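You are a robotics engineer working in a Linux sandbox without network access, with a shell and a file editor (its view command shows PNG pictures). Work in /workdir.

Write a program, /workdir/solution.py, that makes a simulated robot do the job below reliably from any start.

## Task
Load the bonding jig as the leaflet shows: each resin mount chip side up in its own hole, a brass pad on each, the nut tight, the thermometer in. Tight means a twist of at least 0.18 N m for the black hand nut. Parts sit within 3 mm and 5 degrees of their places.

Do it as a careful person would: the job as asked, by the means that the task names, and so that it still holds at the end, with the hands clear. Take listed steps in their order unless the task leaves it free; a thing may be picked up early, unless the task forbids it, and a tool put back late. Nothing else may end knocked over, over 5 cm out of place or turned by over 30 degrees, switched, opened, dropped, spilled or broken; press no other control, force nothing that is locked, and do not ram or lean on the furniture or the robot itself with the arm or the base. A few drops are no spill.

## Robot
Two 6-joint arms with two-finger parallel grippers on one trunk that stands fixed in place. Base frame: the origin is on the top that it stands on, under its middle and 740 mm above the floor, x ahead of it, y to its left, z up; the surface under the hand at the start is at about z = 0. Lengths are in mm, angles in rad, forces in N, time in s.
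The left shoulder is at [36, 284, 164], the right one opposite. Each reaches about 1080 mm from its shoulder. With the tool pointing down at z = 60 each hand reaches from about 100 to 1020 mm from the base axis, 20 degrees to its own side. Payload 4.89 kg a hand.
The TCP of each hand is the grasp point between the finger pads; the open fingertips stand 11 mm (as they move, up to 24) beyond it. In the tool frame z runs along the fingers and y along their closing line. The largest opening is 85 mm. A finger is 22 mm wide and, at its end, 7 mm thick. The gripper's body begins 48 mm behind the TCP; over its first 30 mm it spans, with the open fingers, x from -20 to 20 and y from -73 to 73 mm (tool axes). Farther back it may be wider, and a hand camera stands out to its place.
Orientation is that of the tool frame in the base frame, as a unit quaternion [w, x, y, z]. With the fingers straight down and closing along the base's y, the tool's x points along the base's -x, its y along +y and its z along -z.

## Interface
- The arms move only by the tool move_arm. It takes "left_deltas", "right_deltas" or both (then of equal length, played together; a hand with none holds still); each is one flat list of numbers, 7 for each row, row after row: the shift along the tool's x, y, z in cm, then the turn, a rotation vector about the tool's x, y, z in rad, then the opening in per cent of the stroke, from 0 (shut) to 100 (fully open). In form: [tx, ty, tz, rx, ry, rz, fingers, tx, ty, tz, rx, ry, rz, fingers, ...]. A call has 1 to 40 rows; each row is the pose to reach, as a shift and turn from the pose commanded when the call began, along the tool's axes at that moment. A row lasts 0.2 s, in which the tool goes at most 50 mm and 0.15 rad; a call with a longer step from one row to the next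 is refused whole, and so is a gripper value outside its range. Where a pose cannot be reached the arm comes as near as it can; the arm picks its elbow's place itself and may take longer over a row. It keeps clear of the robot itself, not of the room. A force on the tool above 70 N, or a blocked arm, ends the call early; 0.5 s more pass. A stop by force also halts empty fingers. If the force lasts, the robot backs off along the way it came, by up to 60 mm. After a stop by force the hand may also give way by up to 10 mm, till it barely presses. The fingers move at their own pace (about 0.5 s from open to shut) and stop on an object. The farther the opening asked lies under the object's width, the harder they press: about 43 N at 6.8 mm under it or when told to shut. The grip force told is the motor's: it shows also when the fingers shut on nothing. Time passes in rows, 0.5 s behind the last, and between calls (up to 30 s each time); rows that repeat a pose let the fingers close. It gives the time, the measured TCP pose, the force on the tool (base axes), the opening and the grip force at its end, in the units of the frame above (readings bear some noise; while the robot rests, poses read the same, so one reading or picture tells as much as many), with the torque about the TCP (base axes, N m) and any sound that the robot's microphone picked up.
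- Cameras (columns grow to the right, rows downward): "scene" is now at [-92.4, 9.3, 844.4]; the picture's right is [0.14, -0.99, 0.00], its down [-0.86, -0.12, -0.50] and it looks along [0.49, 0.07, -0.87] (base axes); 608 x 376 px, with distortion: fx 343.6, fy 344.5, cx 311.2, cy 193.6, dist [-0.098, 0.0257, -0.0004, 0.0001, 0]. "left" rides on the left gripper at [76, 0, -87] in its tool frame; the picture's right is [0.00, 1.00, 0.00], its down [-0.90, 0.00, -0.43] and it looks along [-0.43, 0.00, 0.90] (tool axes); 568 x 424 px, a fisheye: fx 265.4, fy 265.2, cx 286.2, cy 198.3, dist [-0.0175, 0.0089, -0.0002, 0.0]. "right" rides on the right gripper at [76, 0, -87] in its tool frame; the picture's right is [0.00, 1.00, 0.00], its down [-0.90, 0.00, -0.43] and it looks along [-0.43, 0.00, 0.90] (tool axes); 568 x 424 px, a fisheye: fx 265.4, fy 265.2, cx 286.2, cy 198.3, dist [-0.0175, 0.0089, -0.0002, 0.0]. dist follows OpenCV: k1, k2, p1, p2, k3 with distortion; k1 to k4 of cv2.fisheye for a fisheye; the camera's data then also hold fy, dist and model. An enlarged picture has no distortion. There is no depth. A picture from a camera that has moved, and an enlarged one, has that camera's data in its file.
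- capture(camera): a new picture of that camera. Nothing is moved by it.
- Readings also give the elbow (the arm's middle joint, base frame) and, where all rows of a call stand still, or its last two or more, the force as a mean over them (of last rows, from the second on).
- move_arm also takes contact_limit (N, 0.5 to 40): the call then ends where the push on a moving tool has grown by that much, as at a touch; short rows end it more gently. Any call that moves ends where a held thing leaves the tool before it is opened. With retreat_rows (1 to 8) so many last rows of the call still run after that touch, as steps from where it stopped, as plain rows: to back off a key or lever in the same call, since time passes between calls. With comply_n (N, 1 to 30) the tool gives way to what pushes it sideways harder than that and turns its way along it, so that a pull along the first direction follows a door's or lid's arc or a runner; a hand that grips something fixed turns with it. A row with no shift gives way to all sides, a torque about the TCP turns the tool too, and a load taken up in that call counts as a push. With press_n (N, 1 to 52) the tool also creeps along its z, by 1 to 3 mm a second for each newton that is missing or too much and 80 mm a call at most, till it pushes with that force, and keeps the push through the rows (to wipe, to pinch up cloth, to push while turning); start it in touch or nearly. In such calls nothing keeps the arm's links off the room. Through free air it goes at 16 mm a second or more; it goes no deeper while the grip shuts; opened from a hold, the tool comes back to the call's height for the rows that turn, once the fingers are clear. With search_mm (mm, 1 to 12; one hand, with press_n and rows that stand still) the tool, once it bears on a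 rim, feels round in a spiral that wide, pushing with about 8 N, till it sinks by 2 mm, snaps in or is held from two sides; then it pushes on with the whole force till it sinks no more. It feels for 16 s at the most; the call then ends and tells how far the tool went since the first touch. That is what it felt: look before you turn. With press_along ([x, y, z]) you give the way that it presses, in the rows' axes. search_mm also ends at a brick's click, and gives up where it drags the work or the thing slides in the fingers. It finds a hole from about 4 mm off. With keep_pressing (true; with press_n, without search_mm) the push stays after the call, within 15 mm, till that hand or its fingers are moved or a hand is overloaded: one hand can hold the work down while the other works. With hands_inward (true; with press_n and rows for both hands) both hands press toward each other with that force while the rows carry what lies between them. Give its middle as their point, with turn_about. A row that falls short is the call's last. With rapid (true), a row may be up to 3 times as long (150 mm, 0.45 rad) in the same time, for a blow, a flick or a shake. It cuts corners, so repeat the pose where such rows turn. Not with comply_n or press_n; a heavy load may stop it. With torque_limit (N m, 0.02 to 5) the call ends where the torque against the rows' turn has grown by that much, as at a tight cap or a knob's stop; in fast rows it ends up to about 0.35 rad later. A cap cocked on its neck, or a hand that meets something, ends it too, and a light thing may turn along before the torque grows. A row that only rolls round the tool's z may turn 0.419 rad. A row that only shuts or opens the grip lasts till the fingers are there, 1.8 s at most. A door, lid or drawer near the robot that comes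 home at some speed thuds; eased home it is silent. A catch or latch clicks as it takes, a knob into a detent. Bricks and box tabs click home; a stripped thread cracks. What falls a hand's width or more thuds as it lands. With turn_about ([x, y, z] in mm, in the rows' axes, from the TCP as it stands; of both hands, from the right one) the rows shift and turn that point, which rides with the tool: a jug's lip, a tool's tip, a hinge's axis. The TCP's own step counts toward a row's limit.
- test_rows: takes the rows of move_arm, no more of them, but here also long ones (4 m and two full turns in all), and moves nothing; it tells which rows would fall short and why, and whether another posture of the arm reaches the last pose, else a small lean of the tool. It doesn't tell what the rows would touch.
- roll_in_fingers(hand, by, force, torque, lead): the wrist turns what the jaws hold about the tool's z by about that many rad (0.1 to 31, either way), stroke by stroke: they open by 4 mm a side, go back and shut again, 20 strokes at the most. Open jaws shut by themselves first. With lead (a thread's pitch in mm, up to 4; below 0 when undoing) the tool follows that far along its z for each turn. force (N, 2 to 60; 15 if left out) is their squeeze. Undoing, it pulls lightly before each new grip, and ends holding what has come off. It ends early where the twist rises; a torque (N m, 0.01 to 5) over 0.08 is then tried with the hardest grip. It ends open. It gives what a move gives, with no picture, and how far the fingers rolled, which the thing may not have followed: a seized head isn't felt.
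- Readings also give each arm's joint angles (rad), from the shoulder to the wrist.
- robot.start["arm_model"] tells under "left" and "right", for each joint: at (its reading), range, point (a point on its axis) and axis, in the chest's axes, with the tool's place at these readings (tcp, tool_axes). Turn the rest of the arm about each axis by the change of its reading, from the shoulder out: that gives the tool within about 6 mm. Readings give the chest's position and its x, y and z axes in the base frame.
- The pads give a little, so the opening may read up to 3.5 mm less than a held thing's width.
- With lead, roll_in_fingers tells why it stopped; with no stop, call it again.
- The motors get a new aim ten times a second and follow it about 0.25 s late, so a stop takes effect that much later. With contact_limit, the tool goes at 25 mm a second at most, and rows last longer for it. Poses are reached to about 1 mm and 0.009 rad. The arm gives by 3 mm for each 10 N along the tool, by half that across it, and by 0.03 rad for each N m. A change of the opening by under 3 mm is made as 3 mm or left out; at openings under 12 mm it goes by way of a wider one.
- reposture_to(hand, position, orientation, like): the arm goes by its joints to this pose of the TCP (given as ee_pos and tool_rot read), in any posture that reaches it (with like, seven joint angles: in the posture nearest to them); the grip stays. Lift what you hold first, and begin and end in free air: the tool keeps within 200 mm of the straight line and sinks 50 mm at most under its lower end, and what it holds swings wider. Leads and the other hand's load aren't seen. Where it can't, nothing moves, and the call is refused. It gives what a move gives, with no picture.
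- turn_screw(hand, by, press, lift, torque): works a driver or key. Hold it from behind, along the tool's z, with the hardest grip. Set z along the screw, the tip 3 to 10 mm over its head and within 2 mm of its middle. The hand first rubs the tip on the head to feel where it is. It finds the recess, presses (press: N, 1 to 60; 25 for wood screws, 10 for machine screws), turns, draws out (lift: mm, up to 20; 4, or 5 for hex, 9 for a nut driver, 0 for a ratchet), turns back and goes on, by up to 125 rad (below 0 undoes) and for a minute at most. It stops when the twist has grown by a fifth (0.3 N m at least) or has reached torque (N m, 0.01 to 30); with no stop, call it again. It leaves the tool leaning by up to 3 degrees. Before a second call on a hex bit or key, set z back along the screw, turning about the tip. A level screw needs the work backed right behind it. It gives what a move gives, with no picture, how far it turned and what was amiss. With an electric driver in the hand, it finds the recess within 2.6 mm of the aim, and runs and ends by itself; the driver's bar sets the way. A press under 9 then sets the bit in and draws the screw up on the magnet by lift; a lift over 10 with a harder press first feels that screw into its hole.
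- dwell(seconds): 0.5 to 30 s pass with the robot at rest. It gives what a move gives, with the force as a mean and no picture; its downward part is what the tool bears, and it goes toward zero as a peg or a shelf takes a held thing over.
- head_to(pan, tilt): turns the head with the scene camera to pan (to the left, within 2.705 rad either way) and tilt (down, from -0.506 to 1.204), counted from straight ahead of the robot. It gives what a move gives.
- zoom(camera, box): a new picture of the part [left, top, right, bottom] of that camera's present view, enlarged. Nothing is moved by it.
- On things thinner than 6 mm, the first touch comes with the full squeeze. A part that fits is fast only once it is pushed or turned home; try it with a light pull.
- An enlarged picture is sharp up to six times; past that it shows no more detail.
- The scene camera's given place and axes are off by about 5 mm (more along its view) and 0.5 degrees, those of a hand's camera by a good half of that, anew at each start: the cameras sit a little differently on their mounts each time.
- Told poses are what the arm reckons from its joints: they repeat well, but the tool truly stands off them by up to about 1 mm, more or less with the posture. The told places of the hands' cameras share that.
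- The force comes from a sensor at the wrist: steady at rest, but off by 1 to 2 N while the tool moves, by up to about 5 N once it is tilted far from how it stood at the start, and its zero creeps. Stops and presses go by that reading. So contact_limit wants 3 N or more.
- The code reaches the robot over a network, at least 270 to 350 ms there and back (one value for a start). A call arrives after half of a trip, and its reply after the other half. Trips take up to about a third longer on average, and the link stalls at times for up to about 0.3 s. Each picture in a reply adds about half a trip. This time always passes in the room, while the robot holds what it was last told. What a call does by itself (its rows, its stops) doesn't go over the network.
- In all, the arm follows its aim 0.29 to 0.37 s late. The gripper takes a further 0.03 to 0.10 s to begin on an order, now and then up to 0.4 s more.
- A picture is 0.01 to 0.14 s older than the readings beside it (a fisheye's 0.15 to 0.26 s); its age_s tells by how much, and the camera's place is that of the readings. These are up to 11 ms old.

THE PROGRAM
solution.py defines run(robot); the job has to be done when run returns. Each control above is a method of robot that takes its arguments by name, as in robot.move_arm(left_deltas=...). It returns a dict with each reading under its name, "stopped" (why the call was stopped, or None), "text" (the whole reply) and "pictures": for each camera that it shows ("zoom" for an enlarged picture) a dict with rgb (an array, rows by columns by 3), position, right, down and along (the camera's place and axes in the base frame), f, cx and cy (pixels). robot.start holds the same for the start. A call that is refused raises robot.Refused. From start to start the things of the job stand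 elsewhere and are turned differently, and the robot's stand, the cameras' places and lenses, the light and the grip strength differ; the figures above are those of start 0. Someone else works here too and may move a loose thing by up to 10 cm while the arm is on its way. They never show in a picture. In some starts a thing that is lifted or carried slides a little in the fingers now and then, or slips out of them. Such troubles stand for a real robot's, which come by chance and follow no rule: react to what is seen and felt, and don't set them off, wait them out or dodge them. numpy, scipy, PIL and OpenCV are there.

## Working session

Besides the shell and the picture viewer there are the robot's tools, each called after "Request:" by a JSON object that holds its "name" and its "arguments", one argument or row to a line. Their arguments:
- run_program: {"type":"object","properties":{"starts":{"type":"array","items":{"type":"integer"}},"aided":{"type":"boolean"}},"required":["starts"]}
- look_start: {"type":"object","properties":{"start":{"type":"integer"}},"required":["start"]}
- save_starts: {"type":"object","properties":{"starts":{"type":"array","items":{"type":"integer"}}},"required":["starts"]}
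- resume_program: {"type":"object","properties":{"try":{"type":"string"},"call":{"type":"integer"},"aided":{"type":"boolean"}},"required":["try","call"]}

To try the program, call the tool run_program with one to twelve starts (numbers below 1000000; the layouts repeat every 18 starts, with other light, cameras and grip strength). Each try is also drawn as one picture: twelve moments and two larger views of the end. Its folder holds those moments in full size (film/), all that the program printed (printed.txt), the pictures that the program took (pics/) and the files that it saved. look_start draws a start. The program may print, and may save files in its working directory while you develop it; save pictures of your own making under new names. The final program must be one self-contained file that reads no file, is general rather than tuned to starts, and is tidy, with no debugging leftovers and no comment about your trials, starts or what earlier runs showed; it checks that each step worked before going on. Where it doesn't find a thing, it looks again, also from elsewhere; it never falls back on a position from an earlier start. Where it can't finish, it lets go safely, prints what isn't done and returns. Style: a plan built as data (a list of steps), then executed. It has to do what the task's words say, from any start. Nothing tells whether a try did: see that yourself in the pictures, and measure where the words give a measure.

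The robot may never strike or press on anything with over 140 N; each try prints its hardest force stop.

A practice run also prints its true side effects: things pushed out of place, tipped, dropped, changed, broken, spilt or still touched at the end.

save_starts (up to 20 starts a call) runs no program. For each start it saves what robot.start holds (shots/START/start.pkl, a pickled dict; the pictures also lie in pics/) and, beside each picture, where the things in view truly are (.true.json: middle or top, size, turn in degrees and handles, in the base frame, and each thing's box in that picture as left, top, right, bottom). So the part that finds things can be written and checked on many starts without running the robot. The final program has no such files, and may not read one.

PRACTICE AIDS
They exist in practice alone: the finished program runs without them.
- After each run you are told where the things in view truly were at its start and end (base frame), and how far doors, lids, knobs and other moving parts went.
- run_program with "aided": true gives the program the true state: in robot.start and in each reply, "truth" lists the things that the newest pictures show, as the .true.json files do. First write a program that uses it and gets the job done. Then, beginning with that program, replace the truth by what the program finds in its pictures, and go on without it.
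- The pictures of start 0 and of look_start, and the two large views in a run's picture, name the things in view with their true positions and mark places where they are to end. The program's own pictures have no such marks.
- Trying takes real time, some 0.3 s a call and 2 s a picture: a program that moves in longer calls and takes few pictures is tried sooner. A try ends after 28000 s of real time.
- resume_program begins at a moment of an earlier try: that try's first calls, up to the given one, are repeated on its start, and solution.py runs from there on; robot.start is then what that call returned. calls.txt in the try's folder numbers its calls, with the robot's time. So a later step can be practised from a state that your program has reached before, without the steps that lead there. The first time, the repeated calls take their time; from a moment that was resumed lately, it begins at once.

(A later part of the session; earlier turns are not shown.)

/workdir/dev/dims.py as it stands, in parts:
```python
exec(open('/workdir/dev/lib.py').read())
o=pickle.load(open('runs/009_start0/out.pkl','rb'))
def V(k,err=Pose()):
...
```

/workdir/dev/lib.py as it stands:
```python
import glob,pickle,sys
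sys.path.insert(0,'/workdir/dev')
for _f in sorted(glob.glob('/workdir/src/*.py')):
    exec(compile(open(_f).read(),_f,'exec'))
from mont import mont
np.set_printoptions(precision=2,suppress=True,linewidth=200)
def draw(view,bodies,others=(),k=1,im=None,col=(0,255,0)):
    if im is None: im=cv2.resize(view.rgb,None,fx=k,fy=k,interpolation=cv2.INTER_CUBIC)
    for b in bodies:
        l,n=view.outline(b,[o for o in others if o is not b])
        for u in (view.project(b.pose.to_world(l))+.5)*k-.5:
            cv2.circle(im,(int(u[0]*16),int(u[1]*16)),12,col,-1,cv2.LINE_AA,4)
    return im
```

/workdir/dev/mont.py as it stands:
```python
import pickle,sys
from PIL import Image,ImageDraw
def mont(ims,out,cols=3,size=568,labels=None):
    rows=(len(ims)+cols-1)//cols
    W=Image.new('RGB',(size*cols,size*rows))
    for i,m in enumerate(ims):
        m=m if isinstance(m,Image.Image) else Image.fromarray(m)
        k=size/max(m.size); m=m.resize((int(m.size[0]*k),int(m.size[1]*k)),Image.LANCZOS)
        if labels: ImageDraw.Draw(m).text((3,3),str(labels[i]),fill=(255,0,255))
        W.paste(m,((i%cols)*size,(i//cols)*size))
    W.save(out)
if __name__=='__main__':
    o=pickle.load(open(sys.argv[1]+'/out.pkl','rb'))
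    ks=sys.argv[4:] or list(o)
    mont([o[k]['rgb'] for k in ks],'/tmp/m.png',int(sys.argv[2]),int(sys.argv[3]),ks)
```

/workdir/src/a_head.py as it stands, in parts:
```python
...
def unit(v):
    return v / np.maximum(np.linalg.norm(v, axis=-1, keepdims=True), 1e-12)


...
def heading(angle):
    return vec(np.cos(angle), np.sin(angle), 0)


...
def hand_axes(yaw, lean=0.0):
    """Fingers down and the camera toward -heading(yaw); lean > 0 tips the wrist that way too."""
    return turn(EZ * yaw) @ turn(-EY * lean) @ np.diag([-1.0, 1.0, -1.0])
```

View /tmp/m.png

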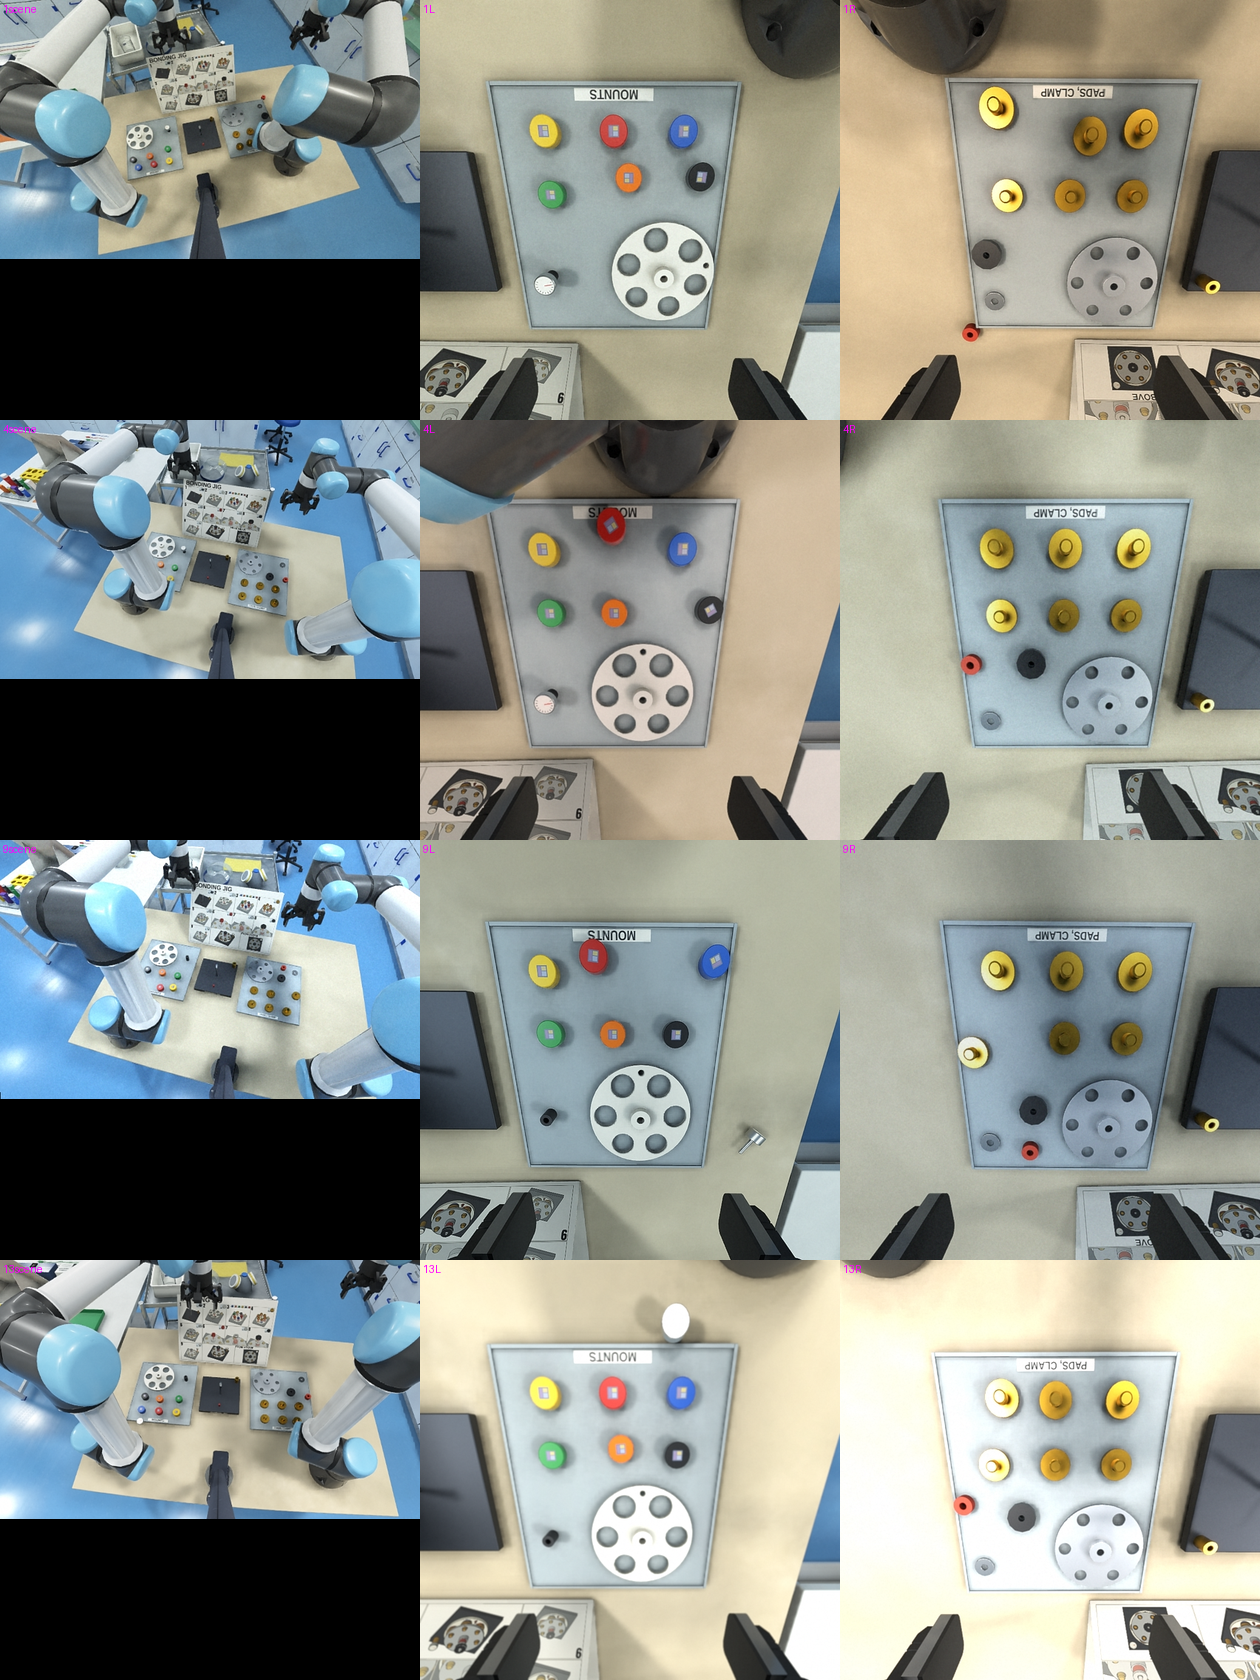

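```bash
cd /workdir; cat > dev/reach.py <<'E'
exec(open('/workdir/dev/lib.py').read())
import re,collections
o=pickle.load(open('runs/009_start0/out.pkl','rb'))['reach']
for w,t in o[:3]: print(t[:600]);print()
c=collections.Counter(re.sub(r'[-\d.]+','#',t)[:160] for w,t in o)
for k,v in c.most_common(12): print(v,k)
E
python dev/reach.py
```

```text
left hand would fall short: row 30, 31, 32, 33, 34, 35, 36, 37, 38, 39, 40 (row 30: the arm would meet the robot's body; short by 8.0 mm and 0.0 rad; no clear posture reaches the last pose from here)

left hand would fall short: row 3, 4, 5, 6, 7, 8, 9, 10, 11, 12, 13, 14, 15, 16, 17, 18, 19, 20, 21, 22, 23, 24, 25, 26, 27, 28, 29, 30, 31, 32, 33, 34, 35, 36, 37, 38, 39, 40 (row 3: joint 6 at its end (1 is at the shoulder); short by 1.0 mm and 0.524 rad; another posture of the arm reaches the last pose)

left hand would fall short: row 3, 4, 5, 6, 7, 8, 9, 10, 11, 12, 13, 14, 15, 16, 17, 18, 19, 20, 21, 22, 23, 24, 25, 26, 27, 28, 29, 30, 31, 32, 33, 34, 35, 36, 37, 38, 39, 40 (row 3: joint 6 at its end (1 is at the shoulder); short by 2.0 mm and 0.122 rad; no clear posture reaches the last pose from here)

39 left hand would fall short: row #, #, #, #, #, #, #, #, #, #, #, #, #, #, #, #, #, #, #, #, #, #, #, #, #, #, #, #, #, #, #, #, #, #, #, #, #, # (row #: joint #
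15 every row is in reach
14 left hand would fall short: row #, #, #, #, #, #, #, #, #, #, # (row #: the arm would meet the robot's body; short by # mm and # rad; no clear posture reaches t
14 left hand would fall short: row #, #, #, #, # (row #: the arm would meet the robot's body; short by # mm and # rad; no clear posture reaches the last pose from 
10 left hand would fall short: row #, #, #, #, #, #, #, #, #, # (row #: the arm would meet the robot's body; short by # mm and # rad; no clear posture reaches the 
9 left hand would fall short: row #, #, #, #, #, #, #, # (row #: the arm would meet the robot's body; short by # mm and # rad; no clear posture reaches the last p
9 left hand would fall short: row #, #, #, #, #, #, #, #, #, #, #, # (row #: the arm would meet the robot's body; short by # mm and # rad; no clear posture reache
9 left hand would fall short: row #, #, #, #, #, #, # (row #: the arm would meet the robot's body; short by # mm and # rad; no clear posture reaches the last pose
7 left hand would fall short: row #, #, #, # (row #: the arm would meet the robot's body; short by # mm and # rad; no clear posture reaches the last pose from her
7 left hand would fall short: row #, #, #, #, #, #, #, #, #, #, #, #, # (row #: the arm would meet the robot's body; short by # mm and # rad; no clear posture rea
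7 left hand would fall short: row #, #, #, #, #, #, #, #, #, #, # (row #: joint # at its end (# is at the shoulder); short by # mm and # rad; no clear posture rea
6 left hand would fall short: row #, #, #, #, #, #, #, #, #, #, #, #, #, #, #, #, #, # (row #: the arm would meet the robot's body; short by # mm and # rad; no cl
```

```bash
cd /workdir; cat > dev/reach.py <<'E'
exec(open('/workdir/dev/lib.py').read())
import re,collections
o=pickle.load(open('runs/009_start0/out.pkl','rb'))['reach']
B=vec(60,420,164);side=1
def ik(p,R):
    W=p-242*R[:,2]-B;D=np.hypot(*W[:2])
    psi=np.arctan2(W[1],W[0])+side*np.arcsin(min(1,134/D))
    u=heading(psi);n=side*vec(u[1],-u[0],0)
    a5=unit(side*np.cross(n,R[:,2]))*-1
    if a5@u<-2: pass
    w1=W-100*a5;r,z=w1@u,w1[2];L=np.hypot(r,z)
    q3=np.pi-np.arccos(np.clip((425**2+392**2-L*L)/(2*425*392),-1,1))
    q2=np.arctan2(r,z)-np.arctan2(392*np.sin(q3),425+392*np.cos(q3))
    q6=np.arctan2(a5@R[:,1]*-1,-a5@R[:,0])
    return dict(D=D,psi=psi,u=u,n=n,a5=a5,q2=q2,q3=q3,q6=q6,W=W,w1=w1)
print(ik(vec(577.7,190.3,321),hand_axes(0)))
rows=[]
for w,t in o:
    m=re.search(r'\(row (\d+): ([^;]*);',t)
    k=int(m.group(1))-1 if m else 39; why=m.group(2)[:22] if m else 'ok'
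    if k<4: continue
    p,R=w[k];s=ik(np.array(p),R)
    lean=np.arccos(-R[2,2]);F=np.column_stack([s['u'],s['n'],EZ])
    rows.append((why,p[2],np.hypot(*(p-B)[:2]),s['D'],lean,s['q6'],s['q2'],s['q3'],(p-B)@F,(p+R@[80,0,-100]-B)@F,s['W']@F))
rows.sort(key=lambda r:(r[0],r[1],r[3]))
for r in rows:
    if 'body' in r[0] and r[1] in(20,40,100,200,330): print(r[0][-6:],'z%3d Dt%3d Dw%3d lean%.2f q6 %5.2f q2 %5.2f q3 %.2f'%r[1:8],r[8].round(),r[9].round())
print(collections.Counter(r[0] for r in rows))
for r in rows:
    if 'body' not in r[0] and r[0]!='ok' and 'joint 6' not in r[0]: print(r[0],'z%3d Dt%3d Dw%3d lean%.2f q6 %5.2f q2 %5.2f q3 %.2f'%r[1:8])
print([round(r[5],2) for r in rows if 'joint 6' in r[0]])
pickle.dump(rows,open('/tmp/rows.pkl','wb'))
E
python dev/reach.py
```

```text
{'D': np.float64(566.3703558626635), 'psi': np.float64(-0.1787377436920174), 'u': array([ 0.98, -0.18,  0.  ]), 'n': array([-0.18, -0.98,  0.  ]), 'a5': array([-0.98,  0.18, -0.  ]), 'q2': np.float64(0.6698129493452224), 'q3': np.float64(0.7322594130674682), 'q6': np.float64(-2.962854909897776), 'W': array([ 517.7, -229.7,  399. ]), 'w1': array([ 616.11, -247.48,  399.  ])}
Counter({'the arm would meet the': 140, 'joint 6 at its end (1 ': 44, 'ok': 15, "the arm can't take tha": 11})
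the arm can't take tha z260 Dt260 Dw126 lean0.62 q6  1.01 q2 -0.77 q3 2.45
the arm can't take tha z260 Dt130 Dw129 lean0.04 q6  3.13 q2 -0.75 q3 2.24
the arm can't take tha z260 Dt110 Dw129 lean0.10 q6 -2.08 q2 -0.75 q3 2.24
the arm can't take tha z260 Dt160 Dw130 lean0.74 q6 -2.81 q2 -0.82 q3 2.27
the arm can't take tha z330 Dt140 Dw123 lean0.09 q6 -2.32 q2 -0.73 q3 2.08
the arm can't take tha z330 Dt130 Dw124 lean0.03 q6 -2.50 q2 -0.73 q3 2.07
the arm can't take tha z330 Dt109 Dw125 lean0.12 q6  2.49 q2 -0.73 q3 2.10
the arm can't take tha z330 Dt129 Dw126 lean0.03 q6 -2.70 q2 -0.73 q3 2.07
the arm can't take tha z330 Dt230 Dw127 lean0.56 q6  2.55 q2 -0.75 q3 2.05
the arm can't take tha z330 Dt190 Dw128 lean0.30 q6  2.23 q2 -0.72 q3 2.04
the arm can't take tha z330 Dt 80 Dw129 lean0.35 q6 -2.24 q2 -0.73 q3 2.05
the arm would meet the z 20 Dt100 Dw227 lean0.56 q6 -0.47 q2  0.40 q3 2.47
the arm would meet the z 20 Dt209 Dw228 lean0.58 q6  0.43 q2  0.42 q3 2.47
the arm would meet the z 20 Dt100 Dw232 lean0.60 q6 -0.68 q2  0.42 q3 2.45
the arm would meet the z 20 Dt200 Dw238 lean0.17 q6 -0.90 q2  0.21 q3 2.37
the arm would meet the z 20 Dt179 Dw238 lean0.26 q6 -0.85 q2  0.24 q3 2.38
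the arm would meet the z 20 Dt250 Dw244 lean0.03 q6  0.20 q2  0.18 q3 2.34
the arm would meet the z 20 Dt230 Dw244 lean0.07 q6  3.01 q2  0.20 q3 2.35
the arm would meet the z 20 Dt249 Dw249 lean0.01 q6 -2.39 q2  0.19 q3 2.33
the arm would meet the z 20 Dt300 Dw252 lean0.21 q6  2.17 q2  0.18 q3 2.31
the arm would meet the z 20 Dt270 Dw253 lean0.08 q6  1.98 q2  0.20 q3 2.31
the arm would meet the z 20 Dt300 Dw253 lean0.24 q6  1.93 q2  0.20 q3 2.31
the arm would meet the z 20 Dt290 Dw254 lean0.23 q6  1.64 q2  0.22 q3 2.32
the arm would meet the z 20 Dt250 Dw260 lean0.38 q6 -1.85 q2  0.24 q3 2.30
the arm would meet the z 20 Dt340 Dw264 lean0.32 q6  2.43 q2  0.19 q3 2.28
the arm would meet the z 20 Dt410 Dw266 lean0.64 q6  2.62 q2  0.19 q3 2.31
the arm would meet the z 20 Dt330 Dw268 lean0.41 q6 -2.68 q2  0.19 q3 2.27
the arm would meet the z 20 Dt229 Dw268 lean0.63 q6 -1.54 q2  0.36 q3 2.30
the arm would meet the z 20 Dt280 Dw272 lean0.60 q6 -1.95 q2  0.29 q3 2.28
the arm would meet the z 40 Dt150 Dw213 lean0.27 q6 -0.72 q2  0.13 q3 2.45
the arm would meet the z 40 Dt160 Dw216 lean0.24 q6 -0.56 q2  0.13 q3 2.44
the arm would meet the z 40 Dt200 Dw217 lean0.12 q6  0.21 q2  0.10 q3 2.42
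the arm would meet the z 40 Dt190 Dw217 lean0.17 q6  0.08 q2  0.12 q3 2.43
the arm would meet the z 40 Dt120 Dw217 lean0.42 q6 -0.64 q2  0.21 q3 2.46
the arm would meet the z 40 Dt140 Dw219 lean0.35 q6 -0.87 q2  0.17 q3 2.44
the arm would meet the z 40 Dt109 Dw222 lean0.50 q6 -0.77 q2  0.26 q3 2.46
the arm would meet the z 40 Dt220 Dw224 lean0.12 q6  0.71 q2  0.11 q3 2.39
the arm would meet the z 40 Dt120 Dw224 lean0.45 q6 -0.67 q2  0.25 q3 2.44
the arm would meet the z 40 Dt120 Dw226 lean0.49 q6 -0.82 q2  0.26 q3 2.44
the arm would meet the z 40 Dt199 Dw226 lean0.11 q6 -0.67 q2  0.11 q3 2.39
the arm would meet the z 40 Dt250 Dw226 lean0.69 q6  0.63 q2  0.41 q3 2.48
the arm would meet the z 40 Dt160 Dw243 lean0.53 q6 -1.14 q2  0.27 q3 2.37
the arm would meet the z 40 Dt280 Dw243 lean0.16 q6  2.13 q2  0.12 q3 2.32
the arm would meet the z 40 Dt120 Dw243 lean0.56 q6 -0.70 q2  0.34 q3 2.40
the arm would meet the z 40 Dt210 Dw244 lean0.30 q6 -1.51 q2  0.16 q3 2.33
the arm would meet the z 40 Dt400 Dw249 lean0.79 q6 -3.09 q2  0.08 q3 2.38
the arm would meet the z 40 Dt310 Dw249 lean0.42 q6  1.52 q2  0.20 q3 2.33
the arm would meet the z 40 Dt400 Dw250 lean0.68 q6  2.90 q2  0.09 q3 2.35
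the arm would meet the z 40 Dt 90 Dw259 lean0.78 q6 -0.44 q2  0.53 q3 2.39
the arm would meet the z 40 Dt409 Dw261 lean0.68 q6  2.45 q2  0.16 q3 2.31
the arm would meet the z 40 Dt320 Dw265 lean0.58 q6 -2.40 q2  0.16 q3 2.28
the arm would meet the z 40 Dt120 Dw292 lean0.83 q6 -0.46 q2  0.59 q3 2.30
the arm would meet the z 60 Dt179 Dw204 lean0.11 q6 -1.11 q2 -0.01 q3 2.43
the arm would meet the z 60 Dt140 Dw210 lean0.36 q6 -1.13 q2  0.07 q3 2.44
the arm would meet the z 60 Dt209 Dw210 lean0.04 q6 -2.17 q2 -0.02 q3 2.40
the arm would meet the z 60 Dt129 Dw211 lean0.35 q6 -0.60 q2  0.10 q3 2.45
the arm would meet the z 60 Dt220 Dw214 lean0.03 q6  1.82 q2 -0.00 q3 2.39
the arm would meet the z 60 Dt180 Dw216 lean0.26 q6  0.15 q2  0.09 q3 2.43
the arm would meet the z 60 Dt169 Dw218 lean0.31 q6 -1.36 q2  0.06 q3 2.40
the arm would meet the z 60 Dt120 Dw221 lean0.43 q6 -0.60 q2  0.17 q3 2.44
the arm would meet the z 60 Dt170 Dw223 lean0.37 q6 -1.38 q2  0.09 q3 2.39
the arm would meet the z 60 Dt280 Dw224 lean0.57 q6  1.05 q2  0.20 q3 2.43
the arm would meet the z 60 Dt270 Dw225 lean0.22 q6  1.87 q2  0.03 q3 2.36
the arm would meet the z 60 Dt110 Dw242 lean0.58 q6 -0.56 q2  0.29 q3 2.41
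the arm would meet the z 60 Dt120 Dw243 lean0.56 q6 -0.70 q2  0.28 q3 2.39
the arm would meet the z 60 Dt270 Dw244 lean0.43 q6 -2.26 q2  0.06 q3 2.31
the arm would meet the z 60 Dt240 Dw249 lean0.53 q6 -1.84 q2  0.14 q3 2.31
the arm would meet the z 60 Dt330 Dw250 lean0.49 q6 -2.80 q2  0.04 q3 2.29
the arm would meet the z 60 Dt180 Dw253 lean0.62 q6  0.17 q2  0.36 q3 2.39
the arm would meet the z 60 Dt160 Dw259 lean0.72 q6  0.06 q2  0.43 q3 2.40
the arm would meet the z 60 Dt420 Dw265 lean0.70 q6  2.60 q2  0.10 q3 2.29
the arm would meet the z 60 Dt140 Dw274 lean0.70 q6 -0.74 q2  0.40 q3 2.32
the arm would meet the z100 Dt180 Dw183 lean0.26 q6 -2.17 q2 -0.22 q3 2.42
the arm would meet the z100 Dt150 Dw194 lean0.32 q6 -1.54 q2 -0.13 q3 2.42
the arm would meet the z100 Dt180 Dw198 lean0.08 q6  2.22 q2 -0.13 q3 2.39
the arm would meet the z100 Dt200 Dw200 lean0.00 q6  1.41 q2 -0.14 q3 2.38
the arm would meet the z100 Dt190 Dw200 lean0.10 q6  1.36 q2 -0.14 q3 2.38
the arm would meet the z100 Dt140 Dw205 lean0.46 q6 -1.38 q2 -0.04 q3 2.41
the arm would meet the z100 Dt120 Dw219 lean0.50 q6 -0.98 q2  0.05 q3 2.40
the arm would meet the z100 Dt130 Dw221 lean0.46 q6 -1.01 q2  0.04 q3 2.39
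the arm would meet the z100 Dt180 Dw221 lean0.40 q6  0.24 q2  0.05 q3 2.41
the arm would meet the z100 Dt320 Dw224 lean0.41 q6  2.66 q2 -0.10 q3 2.30
the arm would meet the z100 Dt280 Dw225 lean0.47 q6 -2.58 q2 -0.10 q3 2.30
the arm would meet the z100 Dt160 Dw226 lean0.28 q6 -0.80 q2  0.00 q3 2.35
the arm would meet the z100 Dt330 Dw226 lean0.44 q6  2.57 q2 -0.09 q3 2.30
the arm would meet the z100 Dt150 Dw226 lean0.34 q6 -0.83 q2  0.02 q3 2.36
the arm would meet the z100 Dt180 Dw227 lean0.38 q6  0.19 q2  0.06 q3 2.38
the arm would meet the z100 Dt260 Dw228 lean0.47 q6 -2.32 q2 -0.07 q3 2.30
the arm would meet the z100 Dt250 Dw229 lean0.47 q6  0.85 q2  0.07 q3 2.37
the arm would meet the z100 Dt179 Dw232 lean0.46 q6  0.21 q2  0.11 q3 2.39
the arm would meet the z100 Dt140 Dw240 lean0.43 q6 -0.66 q2  0.10 q3 2.34
the arm would meet the z100 Dt129 Dw243 lean0.49 q6 -0.47 q2  0.14 q3 2.36
the arm would meet the z100 Dt240 Dw252 lean0.59 q6  0.56 q2  0.20 q3 2.35
the arm would meet the z100 Dt119 Dw253 lean0.59 q6 -0.41 q2  0.21 q3 2.36
the arm would meet the z100 Dt110 Dw256 lean0.68 q6 -0.61 q2  0.25 q3 2.36
the arm would meet the z100 Dt109 Dw256 lean0.68 q6 -0.59 q2  0.26 q3 2.36
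the arm would meet the z100 Dt119 Dw260 lean0.64 q6 -0.60 q2  0.24 q3 2.34
the arm would meet the z100 Dt340 Dw260 lean0.78 q6 -2.49 q2  0.03 q3 2.27
the arm would meet the z150 Dt220 Dw180 lean0.55 q6 -2.48 q2 -0.34 q3 2.35
the arm would meet the z150 Dt200 Dw180 lean0.12 q6 -3.04 q2 -0.32 q3 2.33
the arm would meet the z150 Dt230 Dw188 lean0.31 q6 -2.82 q2 -0.31 q3 2.30
the arm would meet the z150 Dt170 Dw194 lean0.10 q6 -0.60 q2 -0.24 q3 2.33
the arm would meet the z150 Dt190 Dw196 lean0.08 q6  1.24 q2 -0.24 q3 2.30
the arm would meet the z150 Dt220 Dw200 lean0.13 q6 -1.70 q2 -0.22 q3 2.30
the arm would meet the z150 Dt340 Dw204 lean0.61 q6  2.76 q2 -0.27 q3 2.30
the arm would meet the z150 Dt180 Dw205 lean0.16 q6 -1.46 q2 -0.20 q3 2.29
the arm would meet the z150 Dt170 Dw205 lean0.15 q6  2.35 q2 -0.19 q3 2.30
the arm would meet the z150 Dt170 Dw207 lean0.17 q6 -1.01 q2 -0.18 q3 2.30
the arm would meet the z150 Dt180 Dw212 lean0.15 q6  2.03 q2 -0.17 q3 2.28
the arm would meet the z150 Dt150 Dw220 lean0.30 q6 -0.71 q2 -0.11 q3 2.30
the arm would meet the z150 Dt140 Dw230 lean0.38 q6 -0.63 q2 -0.06 q3 2.30
the arm would meet the z150 Dt140 Dw233 lean0.41 q6 -0.73 q2 -0.04 q3 2.29
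the arm would meet the z150 Dt150 Dw235 lean0.36 q6 -0.53 q2 -0.04 q3 2.28
the arm would meet the z150 Dt149 Dw244 lean0.41 q6 -0.44 q2 -0.00 q3 2.27
the arm would meet the z150 Dt180 Dw244 lean0.47 q6  0.14 q2  0.02 q3 2.30
the arm would meet the z150 Dt120 Dw254 lean0.71 q6 -0.77 q2  0.12 q3 2.32
the arm would meet the z150 Dt119 Dw256 lean0.60 q6 -0.51 q2  0.09 q3 2.30
the arm would meet the z150 Dt180 Dw279 lean0.67 q6  0.10 q2  0.18 q3 2.28
the arm would meet the z150 Dt110 Dw290 lean0.89 q6 -0.45 q2  0.31 q3 2.30
the arm would meet the z150 Dt180 Dw296 lean0.78 q6  0.08 q2  0.27 q3 2.27
the arm would meet the z150 Dt190 Dw315 lean0.88 q6  0.09 q2  0.35 q3 2.24
the arm would meet the z200 Dt170 Dw139 lean0.55 q6 -2.72 q2 -0.66 q3 2.35
the arm would meet the z200 Dt140 Dw151 lean0.43 q6 -2.24 q2 -0.53 q3 2.32
the arm would meet the z200 Dt260 Dw159 lean0.66 q6  0.89 q2 -0.37 q3 2.50
the arm would meet the z200 Dt140 Dw164 lean0.29 q6 -1.97 q2 -0.44 q3 2.29
the arm would meet the z200 Dt220 Dw181 lean0.26 q6  1.29 q2 -0.35 q3 2.28
the arm would meet the z200 Dt200 Dw183 lean0.08 q6  1.78 q2 -0.35 q3 2.24
the arm would meet the z200 Dt170 Dw193 lean0.10 q6 -1.07 q2 -0.31 q3 2.23
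the arm would meet the z200 Dt330 Dw194 lean0.80 q6  1.43 q2 -0.20 q3 2.37
the arm would meet the z200 Dt249 Dw198 lean0.31 q6  1.47 q2 -0.28 q3 2.23
the arm would meet the z200 Dt150 Dw199 lean0.22 q6 -0.95 q2 -0.27 q3 2.24
the arm would meet the z200 Dt170 Dw201 lean0.25 q6  0.16 q2 -0.26 q3 2.26
the arm would meet the z200 Dt120 Dw203 lean0.40 q6 -1.04 q2 -0.24 q3 2.27
the arm would meet the z200 Dt190 Dw218 lean0.29 q6  0.33 q2 -0.19 q3 2.23
the arm would meet the z200 Dt120 Dw219 lean0.44 q6 -0.80 q2 -0.17 q3 2.26
the arm would meet the z200 Dt110 Dw238 lean0.56 q6 -0.61 q2 -0.08 q3 2.27
the arm would meet the z200 Dt190 Dw255 lean0.54 q6  0.21 q2 -0.03 q3 2.23
the arm would meet the z200 Dt109 Dw263 lean0.72 q6 -0.58 q2  0.04 q3 2.26
the arm would meet the z260 Dt290 Dw141 lean0.74 q6  1.16 q2 -0.59 q3 2.43
the arm would meet the z260 Dt169 Dw151 lean0.11 q6  1.15 q2 -0.54 q3 2.20
the arm would meet the z260 Dt200 Dw161 lean0.39 q6  0.74 q2 -0.48 q3 2.27
the arm would meet the z260 Dt100 Dw163 lean0.29 q6 -1.26 q2 -0.47 q3 2.20
the arm would meet the z260 Dt310 Dw172 lean0.67 q6  2.89 q2 -0.50 q3 2.14
the arm would meet the z260 Dt189 Dw180 lean0.19 q6 -2.51 q2 -0.41 q3 2.09
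the arm would meet the z260 Dt120 Dw181 lean0.26 q6 -0.84 q2 -0.40 q3 2.17
the arm would meet the z260 Dt170 Dw181 lean0.08 q6 -1.72 q2 -0.40 q3 2.11
the arm would meet the z260 Dt190 Dw189 lean0.44 q6  0.47 q2 -0.35 q3 2.24
the arm would meet the z260 Dt 90 Dw194 lean0.75 q6 -1.13 q2 -0.28 q3 2.29
the arm would meet the z330 Dt190 Dw148 lean0.73 q6  0.14 q2 -0.62 q3 2.36
the arm would meet the z330 Dt149 Dw155 lean0.04 q6  3.02 q2 -0.52 q3 2.00
the arm would meet the z330 Dt150 Dw184 lean0.47 q6 -1.78 q2 -0.40 q3 1.97
[np.float64(0.04), np.float64(0.05), np.float64(0.06), np.float64(0.05), np.float64(0.04), np.float64(0.05), np.float64(0.05), np.float64(0.06), np.float64(0.05), np.float64(0.05), np.float64(0.06), np.float64(0.05), np.float64(0.05), np.float64(0.05), np.float64(0.05), np.float64(0.06), np.float64(0.05), np.float64(0.01), np.float64(0.04), np.float64(0.04), np.float64(0.06), np.float64(0.06), np.float64(0.05), np.float64(0.05), np.float64(0.05), np.float64(0.05), np.float64(-0.05), np.float64(-0.01), np.float64(0.03), np.float64(0.04), np.float64(0.05), np.float64(0.03), np.float64(0.05), np.float64(0.05), np.float64(0.06), np.float64(0.05), np.float64(-0.09), np.float64(0.01), np.float64(0.04), np.float64(0.04), np.float64(0.05), np.float64(0.05), np.float64(0.05), np.float64(0.06)]
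```

```bash
cd /workdir; cat > dev/reach.py <<'E'
exec(open('/workdir/dev/lib.py').read())
import re,collections
o=pickle.load(open('runs/009_start0/out.pkl','rb'))['reach']
B=vec(60,420,164);side=1
def seg(P,a,b):
    t=np.clip((P-a)@(b-a)/((b-a)@(b-a)),0,1);return np.linalg.norm(P-a-t[...,None]*(b-a),axis=-1)
def ik(p,R):
    W=p-242*R[:,2]-B;D=np.hypot(*W[:2])
    psi=np.arctan2(W[1],W[0])+side*np.arcsin(min(1,134/D))
    u=heading(psi);n=side*vec(u[1],-u[0],0)
    a5=unit(side*np.cross(n,R[:,2]))
    w1=W-100*a5;r,z=w1@u,w1[2];L=np.hypot(r,z)
    q3=np.pi-np.arccos(np.clip((425**2+392**2-L*L)/(2*425*392),-1,1))
    q2=np.arctan2(r,z)-np.arctan2(392*np.sin(q3),425+392*np.cos(q3))
    q6=np.arctan2(a5@R[:,1]*-1,-a5@R[:,0])
    E=425*(np.sin(q2)*u+np.cos(q2)*EZ)
    P=np.array([p+R@v-B for v in ([0,0,0],[0,0,-70],[0,0,-130],[80,0,-100],[0,0,-242],[0,50,-60],[0,-50,-60])]+[w1])
    d=np.stack([seg(P,-164*EZ,0*EZ),seg(P,0*EZ,150*n),seg(P,134*n,134*n+E),seg(P,E,w1-134*n)])
    return dict(D=D,q2=q2,q3=q3,q6=q6,d=d)
print(ik(vec(577.7,190.3,321),hand_axes(0)))
good=[];bad=[]
for w,t in o:
    m=re.search(r'\(row (\d+): ([^;]*);',t)
    k=int(m.group(1))-1 if m else 40; why=m.group(2)[:22] if m else 'ok'
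    if k<4: continue
    good+=[ik(np.array(p),R) for p,R in w[3:k]]
    if 'meet' in why: bad.append(ik(np.array(w[k][0]),w[k][1])|dict(z=w[k][0][2],lean=np.arccos(-w[k][1][2,2])))
G=np.array([g['d'] for g in good]);Bd=np.array([b['d'] for b in bad])
mn=G.min(0);print(mn.round(), 'q3max',max(g['q3'] for g in good),'q6',max(abs(g['q6']) for g in good))
mar=(Bd-mn).reshape(len(Bd),-1)
print(np.sort(mar.min(1)).round());print(collections.Counter(divmod(i,8) for i in mar.argmin(1)))
for b,m in zip(bad,mar):
    if m.min()>12: print('z',b['z'],'lean %.2f q3 %.2f q6 %.2f'%(b['lean'],b['q3'],b['q6']),divmod(m.argmin(),8),m.min().round())
E
python dev/reach.py
```

```text
{'D': np.float64(566.3703558626635), 'q2': np.float64(0.13904147164315495), 'q3': np.float64(1.4876473480330468), 'q6': np.float64(0.1787377436920174), 'd': array([[587.73, 610.17, 634.94, 557.13, 692.8 , 589.4 , 627.16, 616.38],
       [572.25, 595.27, 620.64, 537.05, 679.72, 583.27, 600.73, 601.63],
       [523.22, 513.52, 505.2 , 431.63, 491.88, 508.49, 526.01, 392.  ],
       [294.14, 239.87, 201.25, 206.37, 167.2 , 220.49, 280.26, 134.  ]])}
[[100. 147. 178. 128. 243. 121. 142. 197.]
 [ 96. 124. 146. 103. 202.  98. 104. 144.]
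 [100. 125. 148. 103. 163. 109. 108. 133.]
 [207. 163. 143. 149. 145. 142. 185. 134.]] q3max 2.7959804820149348 q6 3.0868247594164164
[-13. -12. -12. -12. -11. -11. -11. -10. -10. -10. -10. -10.  -9.  -9.  -9.  -9.  -8.  -8.  -8.  -8.  -7.  -6.  -6.  -6.  -6.  -6.  -6.  -4.  -4.  -4.  -4.  -4.  -3.  -3.  -3.  -2.  -2.  -2.  -2.
  -2.  -2.  -2.  -2.  -2.  -1.  -1.  -1.  -1.  -1.  -1.  -0.  -0.  -0.  -0.  -0.   0.   0.   0.   0.   0.   0.   0.   0.   0.   0.   0.   0.   0.   0.   0.   0.   0.   0.   0.   0.   0.   0.   0.
   0.   0.   0.   0.   0.   0.   0.   0.   0.   0.   0.   0.   0.   0.   0.   0.   0.   0.   0.   0.   0.   0.   0.   0.   0.   0.   0.   0.   0.   0.   0.   0.   0.   0.   0.   0.   0.   0.   0.
   0.   0.   0.   0.   0.   0.   0.   0.   0.   0.   0.   0.   0.   0.   0.   0.   0.   0.   0.   0.   0.   0.   0.]
Counter({(np.int64(3), np.int64(7)): 85, (np.int64(1), np.int64(7)): 12, (np.int64(2), np.int64(5)): 9, (np.int64(1), np.int64(2)): 5, (np.int64(2), np.int64(0)): 4, (np.int64(2), np.int64(1)): 3, (np.int64(0), np.int64(2)): 3, (np.int64(2), np.int64(6)): 3, (np.int64(1), np.int64(5)): 2, (np.int64(0), np.int64(1)): 2, (np.int64(1), np.int64(4)): 2, (np.int64(1), np.int64(3)): 1, (np.int64(2), np.int64(4)): 1, (np.int64(0), np.int64(3)): 1, (np.int64(0), np.int64(5)): 1, (np.int64(2), np.int64(2)): 1, (np.int64(1), np.int64(6)): 1, (np.int64(2), np.int64(3)): 1, (np.int64(0), np.int64(0)): 1, (np.int64(3), np.int64(6)): 1, (np.int64(0), np.int64(6)): 1})
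```

```bash
cd /workdir; cat >> dev/reach.py <<'E'
print('----')
r=np.array([100,125,148,104,164,109,109,0.])
def cl(d):
    c=(d[:3]-r); c[1,7]=d[1,7]-146; return c.min()
cb=np.array([cl(b['d']) for b in bad]);cg=np.array([cl(g['d']) for g in good])
print(np.sort(cb).round());print(np.sort(cg)[:60].round())
for b,c in zip(bad,cb):
    if c>10: print('z',b['z'],'lean %.2f q3 %.2f q6 %.2f'%(b['lean'],b['q3'],b['q6']),c.round(),b['d'][3].round())
E
python dev/reach.py | sed -n '/----/,$p'
```

```text
----
[-22. -19. -16. -15. -14. -14. -13. -13. -12. -12. -12. -11. -11. -11. -11. -10. -10. -10.  -9.  -9.  -8.  -8.  -8.  -7.  -7.  -7.  -6.  -6.  -6.  -6.  -5.  -5.  -5.  -5.  -5.  -4.  -4.  -4.  -4.
  -4.  -4.  -4.  -4.  -4.  -3.  -3.  -3.  -3.  -3.  -2.  -2.  -2.  -2.  -2.  -2.  -2.  -2.  -1.  -1.  -0.  -0.  -0.  -0.  -0.   1.   1.   1.   1.   1.   1.   1.   1.   1.   2.   2.   2.   2.   2.
   2.   2.   2.   2.   2.   2.   3.   3.   3.   3.   3.   4.   4.   4.   4.   4.   4.   4.   4.   4.   4.   4.   4.   4.   4.   5.   5.   6.   6.   7.   7.   8.   8.   8.   9.   9.  11.  11.  11.
  11.  12.  13.  13.  14.  14.  16.  16.  18.  18.  20.  20.  21.  26.  26.  30.  32.  44.  57.  78.  78.  84. 122.]
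[-11.  -8.  -5.  -5.  -4.  -4.  -4.  -2.  -2.  -1.  -1.  -0.  -0.  -0.   0.   0.   0.   1.   1.   1.   2.   3.   3.   3.   3.   3.   3.   3.   3.   4.   4.   4.   4.   4.   4.   4.   5.   5.   5.
   6.   6.   6.   6.   6.   6.   6.   6.   6.   6.   6.   7.   7.   7.   7.   7.   7.   7.   7.   7.   8.]
z 330.0 lean 0.47 q3 2.19 q6 1.36 122.0 [240. 193. 165. 231. 167. 172. 233. 134.]
z 200.0 lean 0.31 q3 2.46 q6 -1.67 26.0 [326. 268. 223. 218. 167. 300. 259. 134.]
z 260.0 lean 0.08 q3 2.30 q6 1.43 57.0 [286. 232. 195. 265. 167. 219. 268. 134.]
z 40.0 lean 0.56 q3 2.74 q6 2.44 14.0 [249. 200. 171. 255. 167. 220. 205. 134.]
z 260.0 lean 0.75 q3 2.38 q6 2.01 32.0 [212. 167. 146. 228. 167. 166. 192. 134.]
z 200.0 lean 0.80 q3 2.60 q6 -1.71 44.0 [364. 300. 249. 262. 167. 331. 295. 134.]
z 260.0 lean 0.26 q3 2.27 q6 2.31 26.0 [272. 221. 187. 271. 167. 235. 230. 134.]
z 150.0 lean 0.41 q3 2.48 q6 2.70 16.0 [274. 222. 187. 267. 167. 250. 217. 134.]
z 260.0 lean 0.67 q3 2.58 q6 -0.25 78.0 [315. 258. 215. 203. 167. 250. 289. 134.]
z 150.0 lean 0.31 q3 2.68 q6 0.33 13.0 [283. 230. 193. 206. 167. 207. 273. 134.]
z 150.0 lean 0.36 q3 2.49 q6 2.61 11.0 [272. 221. 187. 268. 167. 246. 219. 134.]
z 200.0 lean 0.08 q3 2.45 q6 -1.36 16.0 [302. 247. 207. 182. 167. 273. 245. 134.]
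z 260.0 lean 0.19 q3 2.34 q6 0.63 84.0 [282. 229. 193. 224. 167. 204. 273. 134.]
z 200.0 lean 0.72 q3 2.37 q6 2.57 12.0 [242. 194. 166. 249. 167. 217. 195. 134.]
z 260.0 lean 0.11 q3 2.28 q6 -2.00 14.0 [305. 250. 209. 214. 167. 288. 230. 134.]
z 200.0 lean 0.10 q3 2.43 q6 2.07 20.0 [284. 231. 194. 278. 167. 238. 248. 134.]
z 330.0 lean 0.04 q3 2.09 q6 -0.12 78.0 [291. 239. 201. 181. 167. 226. 274. 134.]
z 200.0 lean 0.44 q3 2.41 q6 2.35 11.0 [257. 207. 176. 261. 167. 223. 215. 134.]
z 200.0 lean 0.22 q3 2.42 q6 2.19 18.0 [274. 222. 188. 273. 167. 234. 236. 134.]
z 260.0 lean 0.29 q3 2.30 q6 1.88 21.0 [262. 212. 179. 262. 167. 209. 236. 134.]
z 260.0 lean 0.39 q3 2.27 q6 -2.40 11.0 [316. 263. 220. 250. 167. 305. 238. 134.]
z 260.0 lean 0.74 q3 2.38 q6 -1.98 18.0 [355. 295. 245. 265. 167. 329. 280. 134.]
z 40.0 lean 0.83 q3 2.62 q6 2.68 20.0 [241. 194. 166. 247. 167. 221. 190. 134.]
z 60.0 lean 0.70 q3 2.66 q6 2.40 30.0 [233. 186. 160. 245. 167. 203. 194. 134.]
z 260.0 lean 0.44 q3 2.25 q6 -2.67 11.0 [311. 259. 216. 259. 167. 300. 235. 134.]
z 200.0 lean 0.29 q3 2.38 q6 -2.81 13.0 [305. 249. 208. 258. 167. 290. 229. 134.]
```

```bash
cd /workdir
cat dev/dims.py; time python dev/dims.py 2>&1 | tail -40
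```

```text
exec(open('/workdir/dev/lib.py').read())
o=pickle.load(open('runs/009_start0/out.pkl','rb'))
def V(k,err=Pose()):
    c=o[k];return View(c,err,[Body(gripper(85),Pose(c['tcp'],c['R']))])
def bundle(make,dims,sig,groups,err,freecam=False,reaches=(12,9,6,4,3,2,2),zfix=1e-3):
    # groups: [(pose,[keys])]
    names=list(dims);nd=len(names);keys=[(gi,k) for gi,(p,ks) in enumerate(groups) for k in ks]
    views={k:V(k,err) for _,k in keys}
    spread=np.r_[[sig.get(n,1.0) for n in names],[3,3,3,.006,.006,.006] if freecam else [1e-3]*3+[1e-6]*3,[3,3,zfix,.1]*len(groups),[.4]*3*len(keys)]
    x=np.zeros(len(spread))
    def un(x):
        d={n:dims[n]+x[i] for i,n in enumerate(names)};e=err@Pose(x[nd:nd+3],turn(x[nd+3:nd+6]))
        ps=[upright(p.p+x[nd+6+4*i:nd+9+4*i],p.yaw+x[nd+9+4*i]) for i,(p,_) in enumerate(groups)]
        off=x[nd+6+4*len(groups):].reshape(-1,3)
        return d,e,ps,off
    for reach in reaches:
        d,e,ps,off=un(x);sh=make(**d);M=[]
        for j,(gi,k) in enumerate(keys):
            v=views[k];v.camera=(v.told@e).shifted(off[j]);sp=5*v.pixel_size(ps[gi].p)
            eye=ps[gi].to_local(v.camera.p);allp,_=edges_of(sh,eye,sp)
            l,n=v.outline(Body(sh,ps[gi]),(),sp)
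            idx=np.array([np.argmin(np.abs(allp-q).sum(1)) for q in l])
            uv=v.project(ps[gi].to_world(l));of,cl=v.nearest_edges(uv,n,reach)
            M.append((eye,sp,idx,uv+of[:,None]*n,n,cl))
        def places(x):
            d,e,ps,off=un(x);sh=make(**d)
            return np.vstack([through_lens(views[k].lens,(views[k].told@e).shifted(off[j]).to_local(ps[gi].to_world(edges_of(sh,M[j][0],M[j][1])[0][M[j][2]]))) for j,(gi,k) in enumerate(keys)])
        x=solve_edges(places,*(np.concatenate([m[i] for m in M]) for i in (3,4,5)),x,spread,.6*reach)
    d,e,ps,off=un(x);sh=make(**d)
    print({n:round(float(v),2) for n,v in d.items()},[(p.p,round(p.yaw,3)) for p in ps],'off',np.abs(off).max().round(2))
    if freecam:print('cam',e.p,rotvec_of(e.R)*1000,off)
    ims=[]
    for j,(gi,k) in enumerate(keys):
        v=views[k];v.camera=(v.told@e).shifted(off[j]);ims.append(draw(v,[Body(sh,ps[gi])]))
    return e,ims
def base(top,post,pinx,pinh,wx,wy,wt,wr,wh,half):
    return Shape(drums=[Drum(4,top,post,1.2),Drum(3,top,pinh,1.5,pinx,0),Drum(wr,top,wt,.4,wx,wy)],rings=[Ring(wh,wt,wx,wy)],boxes=[Box((-half,-half,0),(half,half,top))],loops=[rectangle(half,half,top),rectangle(half,half,0)])
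err,i0=bundle(base,dict(top=20,post=116,pinx=-59,pinh=40,wx=68,wy=-68,wt=50,wr=9,wh=3.5,half=85),dict(post=.05,half=.1),[(upright([390,70,0]),['base0','base1']),(upright([459,71,0],-.017),['base3','base4','base5','base6'])],Pose([0,.5,-1.5],turn([.001,0,-.005])),True)
ims=[i0[0],i0[-1]]
def disc(R,t,hr,hc,r,px,pr,br):
    return Shape(drums=[Drum(R,0,t),Drum(hr,t,26)],rings=[Ring(r,t,*(hc*heading(a))[:2]) for a in HOLES]+[Ring(pr,t,px,0),Ring(br,26)])
ims+=bundle(disc,dict(R=69,t=10,hr=13,hc=48,r=16.2,px=-59,pr=4.5,br=4.6),{},[(upright([455,355,8]),['disc0','disc1','disc2'])],err)[1][1:2]
ims+=bundle(lambda r,h,c:Shape(drums=[Drum(r,0,h,c)]),dict(r=15,h=20,c=.8),dict(c=.08),[(upright([350,320,8]),['mount0','mount1'])],err)[1][1:]
ims+=bundle(lambda r,lo,h,c,d:Shape(drums=[Drum(r,lo,h,c)],rings=[Ring(d,h)]),dict(r=13.2,lo=28,h=39,c=.8,d=11.8),dict(c=.08),[(upright([455,230,10]),['thermo0','thermo1'])],err)[1][:1]
def plate(R,t,hr,hc,r,br):
    return Shape(drums=[Drum(R,0,t),Drum(hr,t,22)],rings=[Ring(r,t,*(hc*heading(a))[:2]) for a in HOLES]+[Ring(br,22)])
ims+=bundle(plate,dict(R=62,t=8,hr=14,hc=48,r=8.5,br=4.6),{},[(upright([465,-118,8]),['plate0','plate1','plate2'])],err)[1][1:2]
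ims+=bundle(lambda r,t,s,h,c:Shape(drums=[Drum(r,0,t,.4),Drum(s,t,h,c)]),dict(r=18.4,t=13,s=7,h=29,c=2),{},[(upright([354,-180,8]),['pad0','pad1'])],err)[1][1:]
def placed(k,sh,p,n=1,per=0):
    return locate(V(k,err),sh,[upright(p,per*i/n) for i in range(n)],10).pose
ims+=bundle(lambda r,lo,h,b:Shape(drums=[Drum(13,0,lo),Drum(r*.966,lo,h)],rings=[Ring(b,h)],loops=[polygon(r,12,h),polygon(r,12,lo)],smooth=False),dict(r=19,lo=4,h=16,b=4),{},[(placed('nut0',NUT,[445,-250,8],6,.52),['nut0','nut1'])],err)[1][1:]
ims+=bundle(lambda r,h,b:Shape(drums=[Drum(r,0,h)],rings=[Ring(b,h)]),dict(r=12,h=16,b=5),{},[(upright([505,-225,8]),['sleeve0','sleeve1'])],err)[1][:]
ims+=bundle(lambda r,h,b:Shape(drums=[Drum(r,0,h)],rings=[Ring(b,h)]),dict(r=14,h=5,b=5),{},[(placed('washer0',WASHER,[495,-283,8]),['washer0','washer1'])],err)[1][1:]
pickle.dump((err.p,err.R),open('/tmp/err.pkl','wb'))
import cv2
def plane(v,O,e1,e2,half,n=480,grid=2):
    t=np.linspace(-half,half,n);P=np.array(O)+t[None,:,None]*np.array(e1)+t[:,None,None]*np.array(e2)
    im=sample(v.rgb,v.project(P)).copy()
    for g in np.arange(-(half//grid)*grid,half+1e-6,grid):
        k=int(round((g+half)/(2*half)*(n-1)));ov=im.copy()
        cv2.line(ov,(k,0),(k,n),(0,255,0),1);cv2.line(ov,(0,k),(n,k),(0,255,0),1);im=cv2.addWeighted(ov,.25,im,.75,0)
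        cv2.putText(im,str(int(g)),(k,10),0,.3,(255,0,255));cv2.putText(im,str(int(O[2]+g*e2[2]) if e2[2] else int(g)),(0,k),0,.35,(255,0,255))
    return im
ims.append(plane(V('thermo0',err),[455,230,28],EX,-EZ,26))
mont(ims,'/tmp/m.png',4,480)
mont([plane(V('rim1',err),[440,445,8],EX,-EZ,16),plane(V('rim0',err),[400,440,11],EY,EX,16),plane(V('tray0',err),[390,320,11],EY,EX,170,grid=10)],'/tmp/m1.png',3,560)
{'top': 20.19, 'post': 116.0, 'pinx': -59.16, 'pinh': 41.23, 'wx': 68.24, 'wy': -68.29, 'wt': 48.7, 'wr': 8.76, 'wh': 3.0, 'half': 84.99} [(array([389.93,  70.01,   0.  ]), -0.001), (array([459.97,  71.42,   0.  ]), -0.02)] off 0.36
cam [ 1.26  2.33 -4.37] [-2.18 -1.42 -2.74] [[ 0.06 -0.23 -0.01]
 [-0.06  0.23 -0.09]
 [ 0.16 -0.24 -0.19]
 [-0.01  0.08  0.04]
 [ 0.19  0.24  0.07]
 [-0.36 -0.09 -0.02]]
{'R': 69.27, 't': 9.33, 'hr': 12.88, 'hc': 48.25, 'r': 15.51, 'px': -59.34, 'pr': 3.69, 'br': 4.64} [(array([455.38, 355.21,   8.  ]), -0.002)] off 0.31
{'r': 15.15, 'h': 19.45, 'c': 0.81} [(array([350.54, 319.72,   8.  ]), 0.0)] off 0.55
{'r': 13.54, 'lo': 27.45, 'h': 39.78, 'c': 0.83, 'd': 12.1} [(array([455.06, 230.09,  10.  ]), -0.0)] off 0.25
{'R': 62.22, 't': 7.87, 'hr': 15.01, 'hc': 48.36, 'r': 8.81, 'br': 4.95} [(array([ 465.33, -117.64,    8.  ]), -0.001)] off 0.2
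{'r': 18.38, 't': 12.7, 's': 7.06, 'h': 29.48, 'c': 1.81} [(array([ 354.01, -179.13,    8.  ]), 0.0)] off 0.61
{'r': 19.16, 'lo': 4.88, 'h': 16.0, 'b': 4.31} [(array([ 447.24, -254.11,    8.  ]), 0.369)] off 0.39
{'r': 12.05, 'h': 15.8, 'b': 4.69} [(array([ 505.39, -224.99,    8.  ]), 0.0)] off 0.5
{'r': 13.93, 'h': 5.42, 'b': 5.29} [(array([ 495.22, -282.81,    8.  ]), 0.031)] off 0.29
real	0m7.910s
user	0m10.092s
sys	0m0.209s
```

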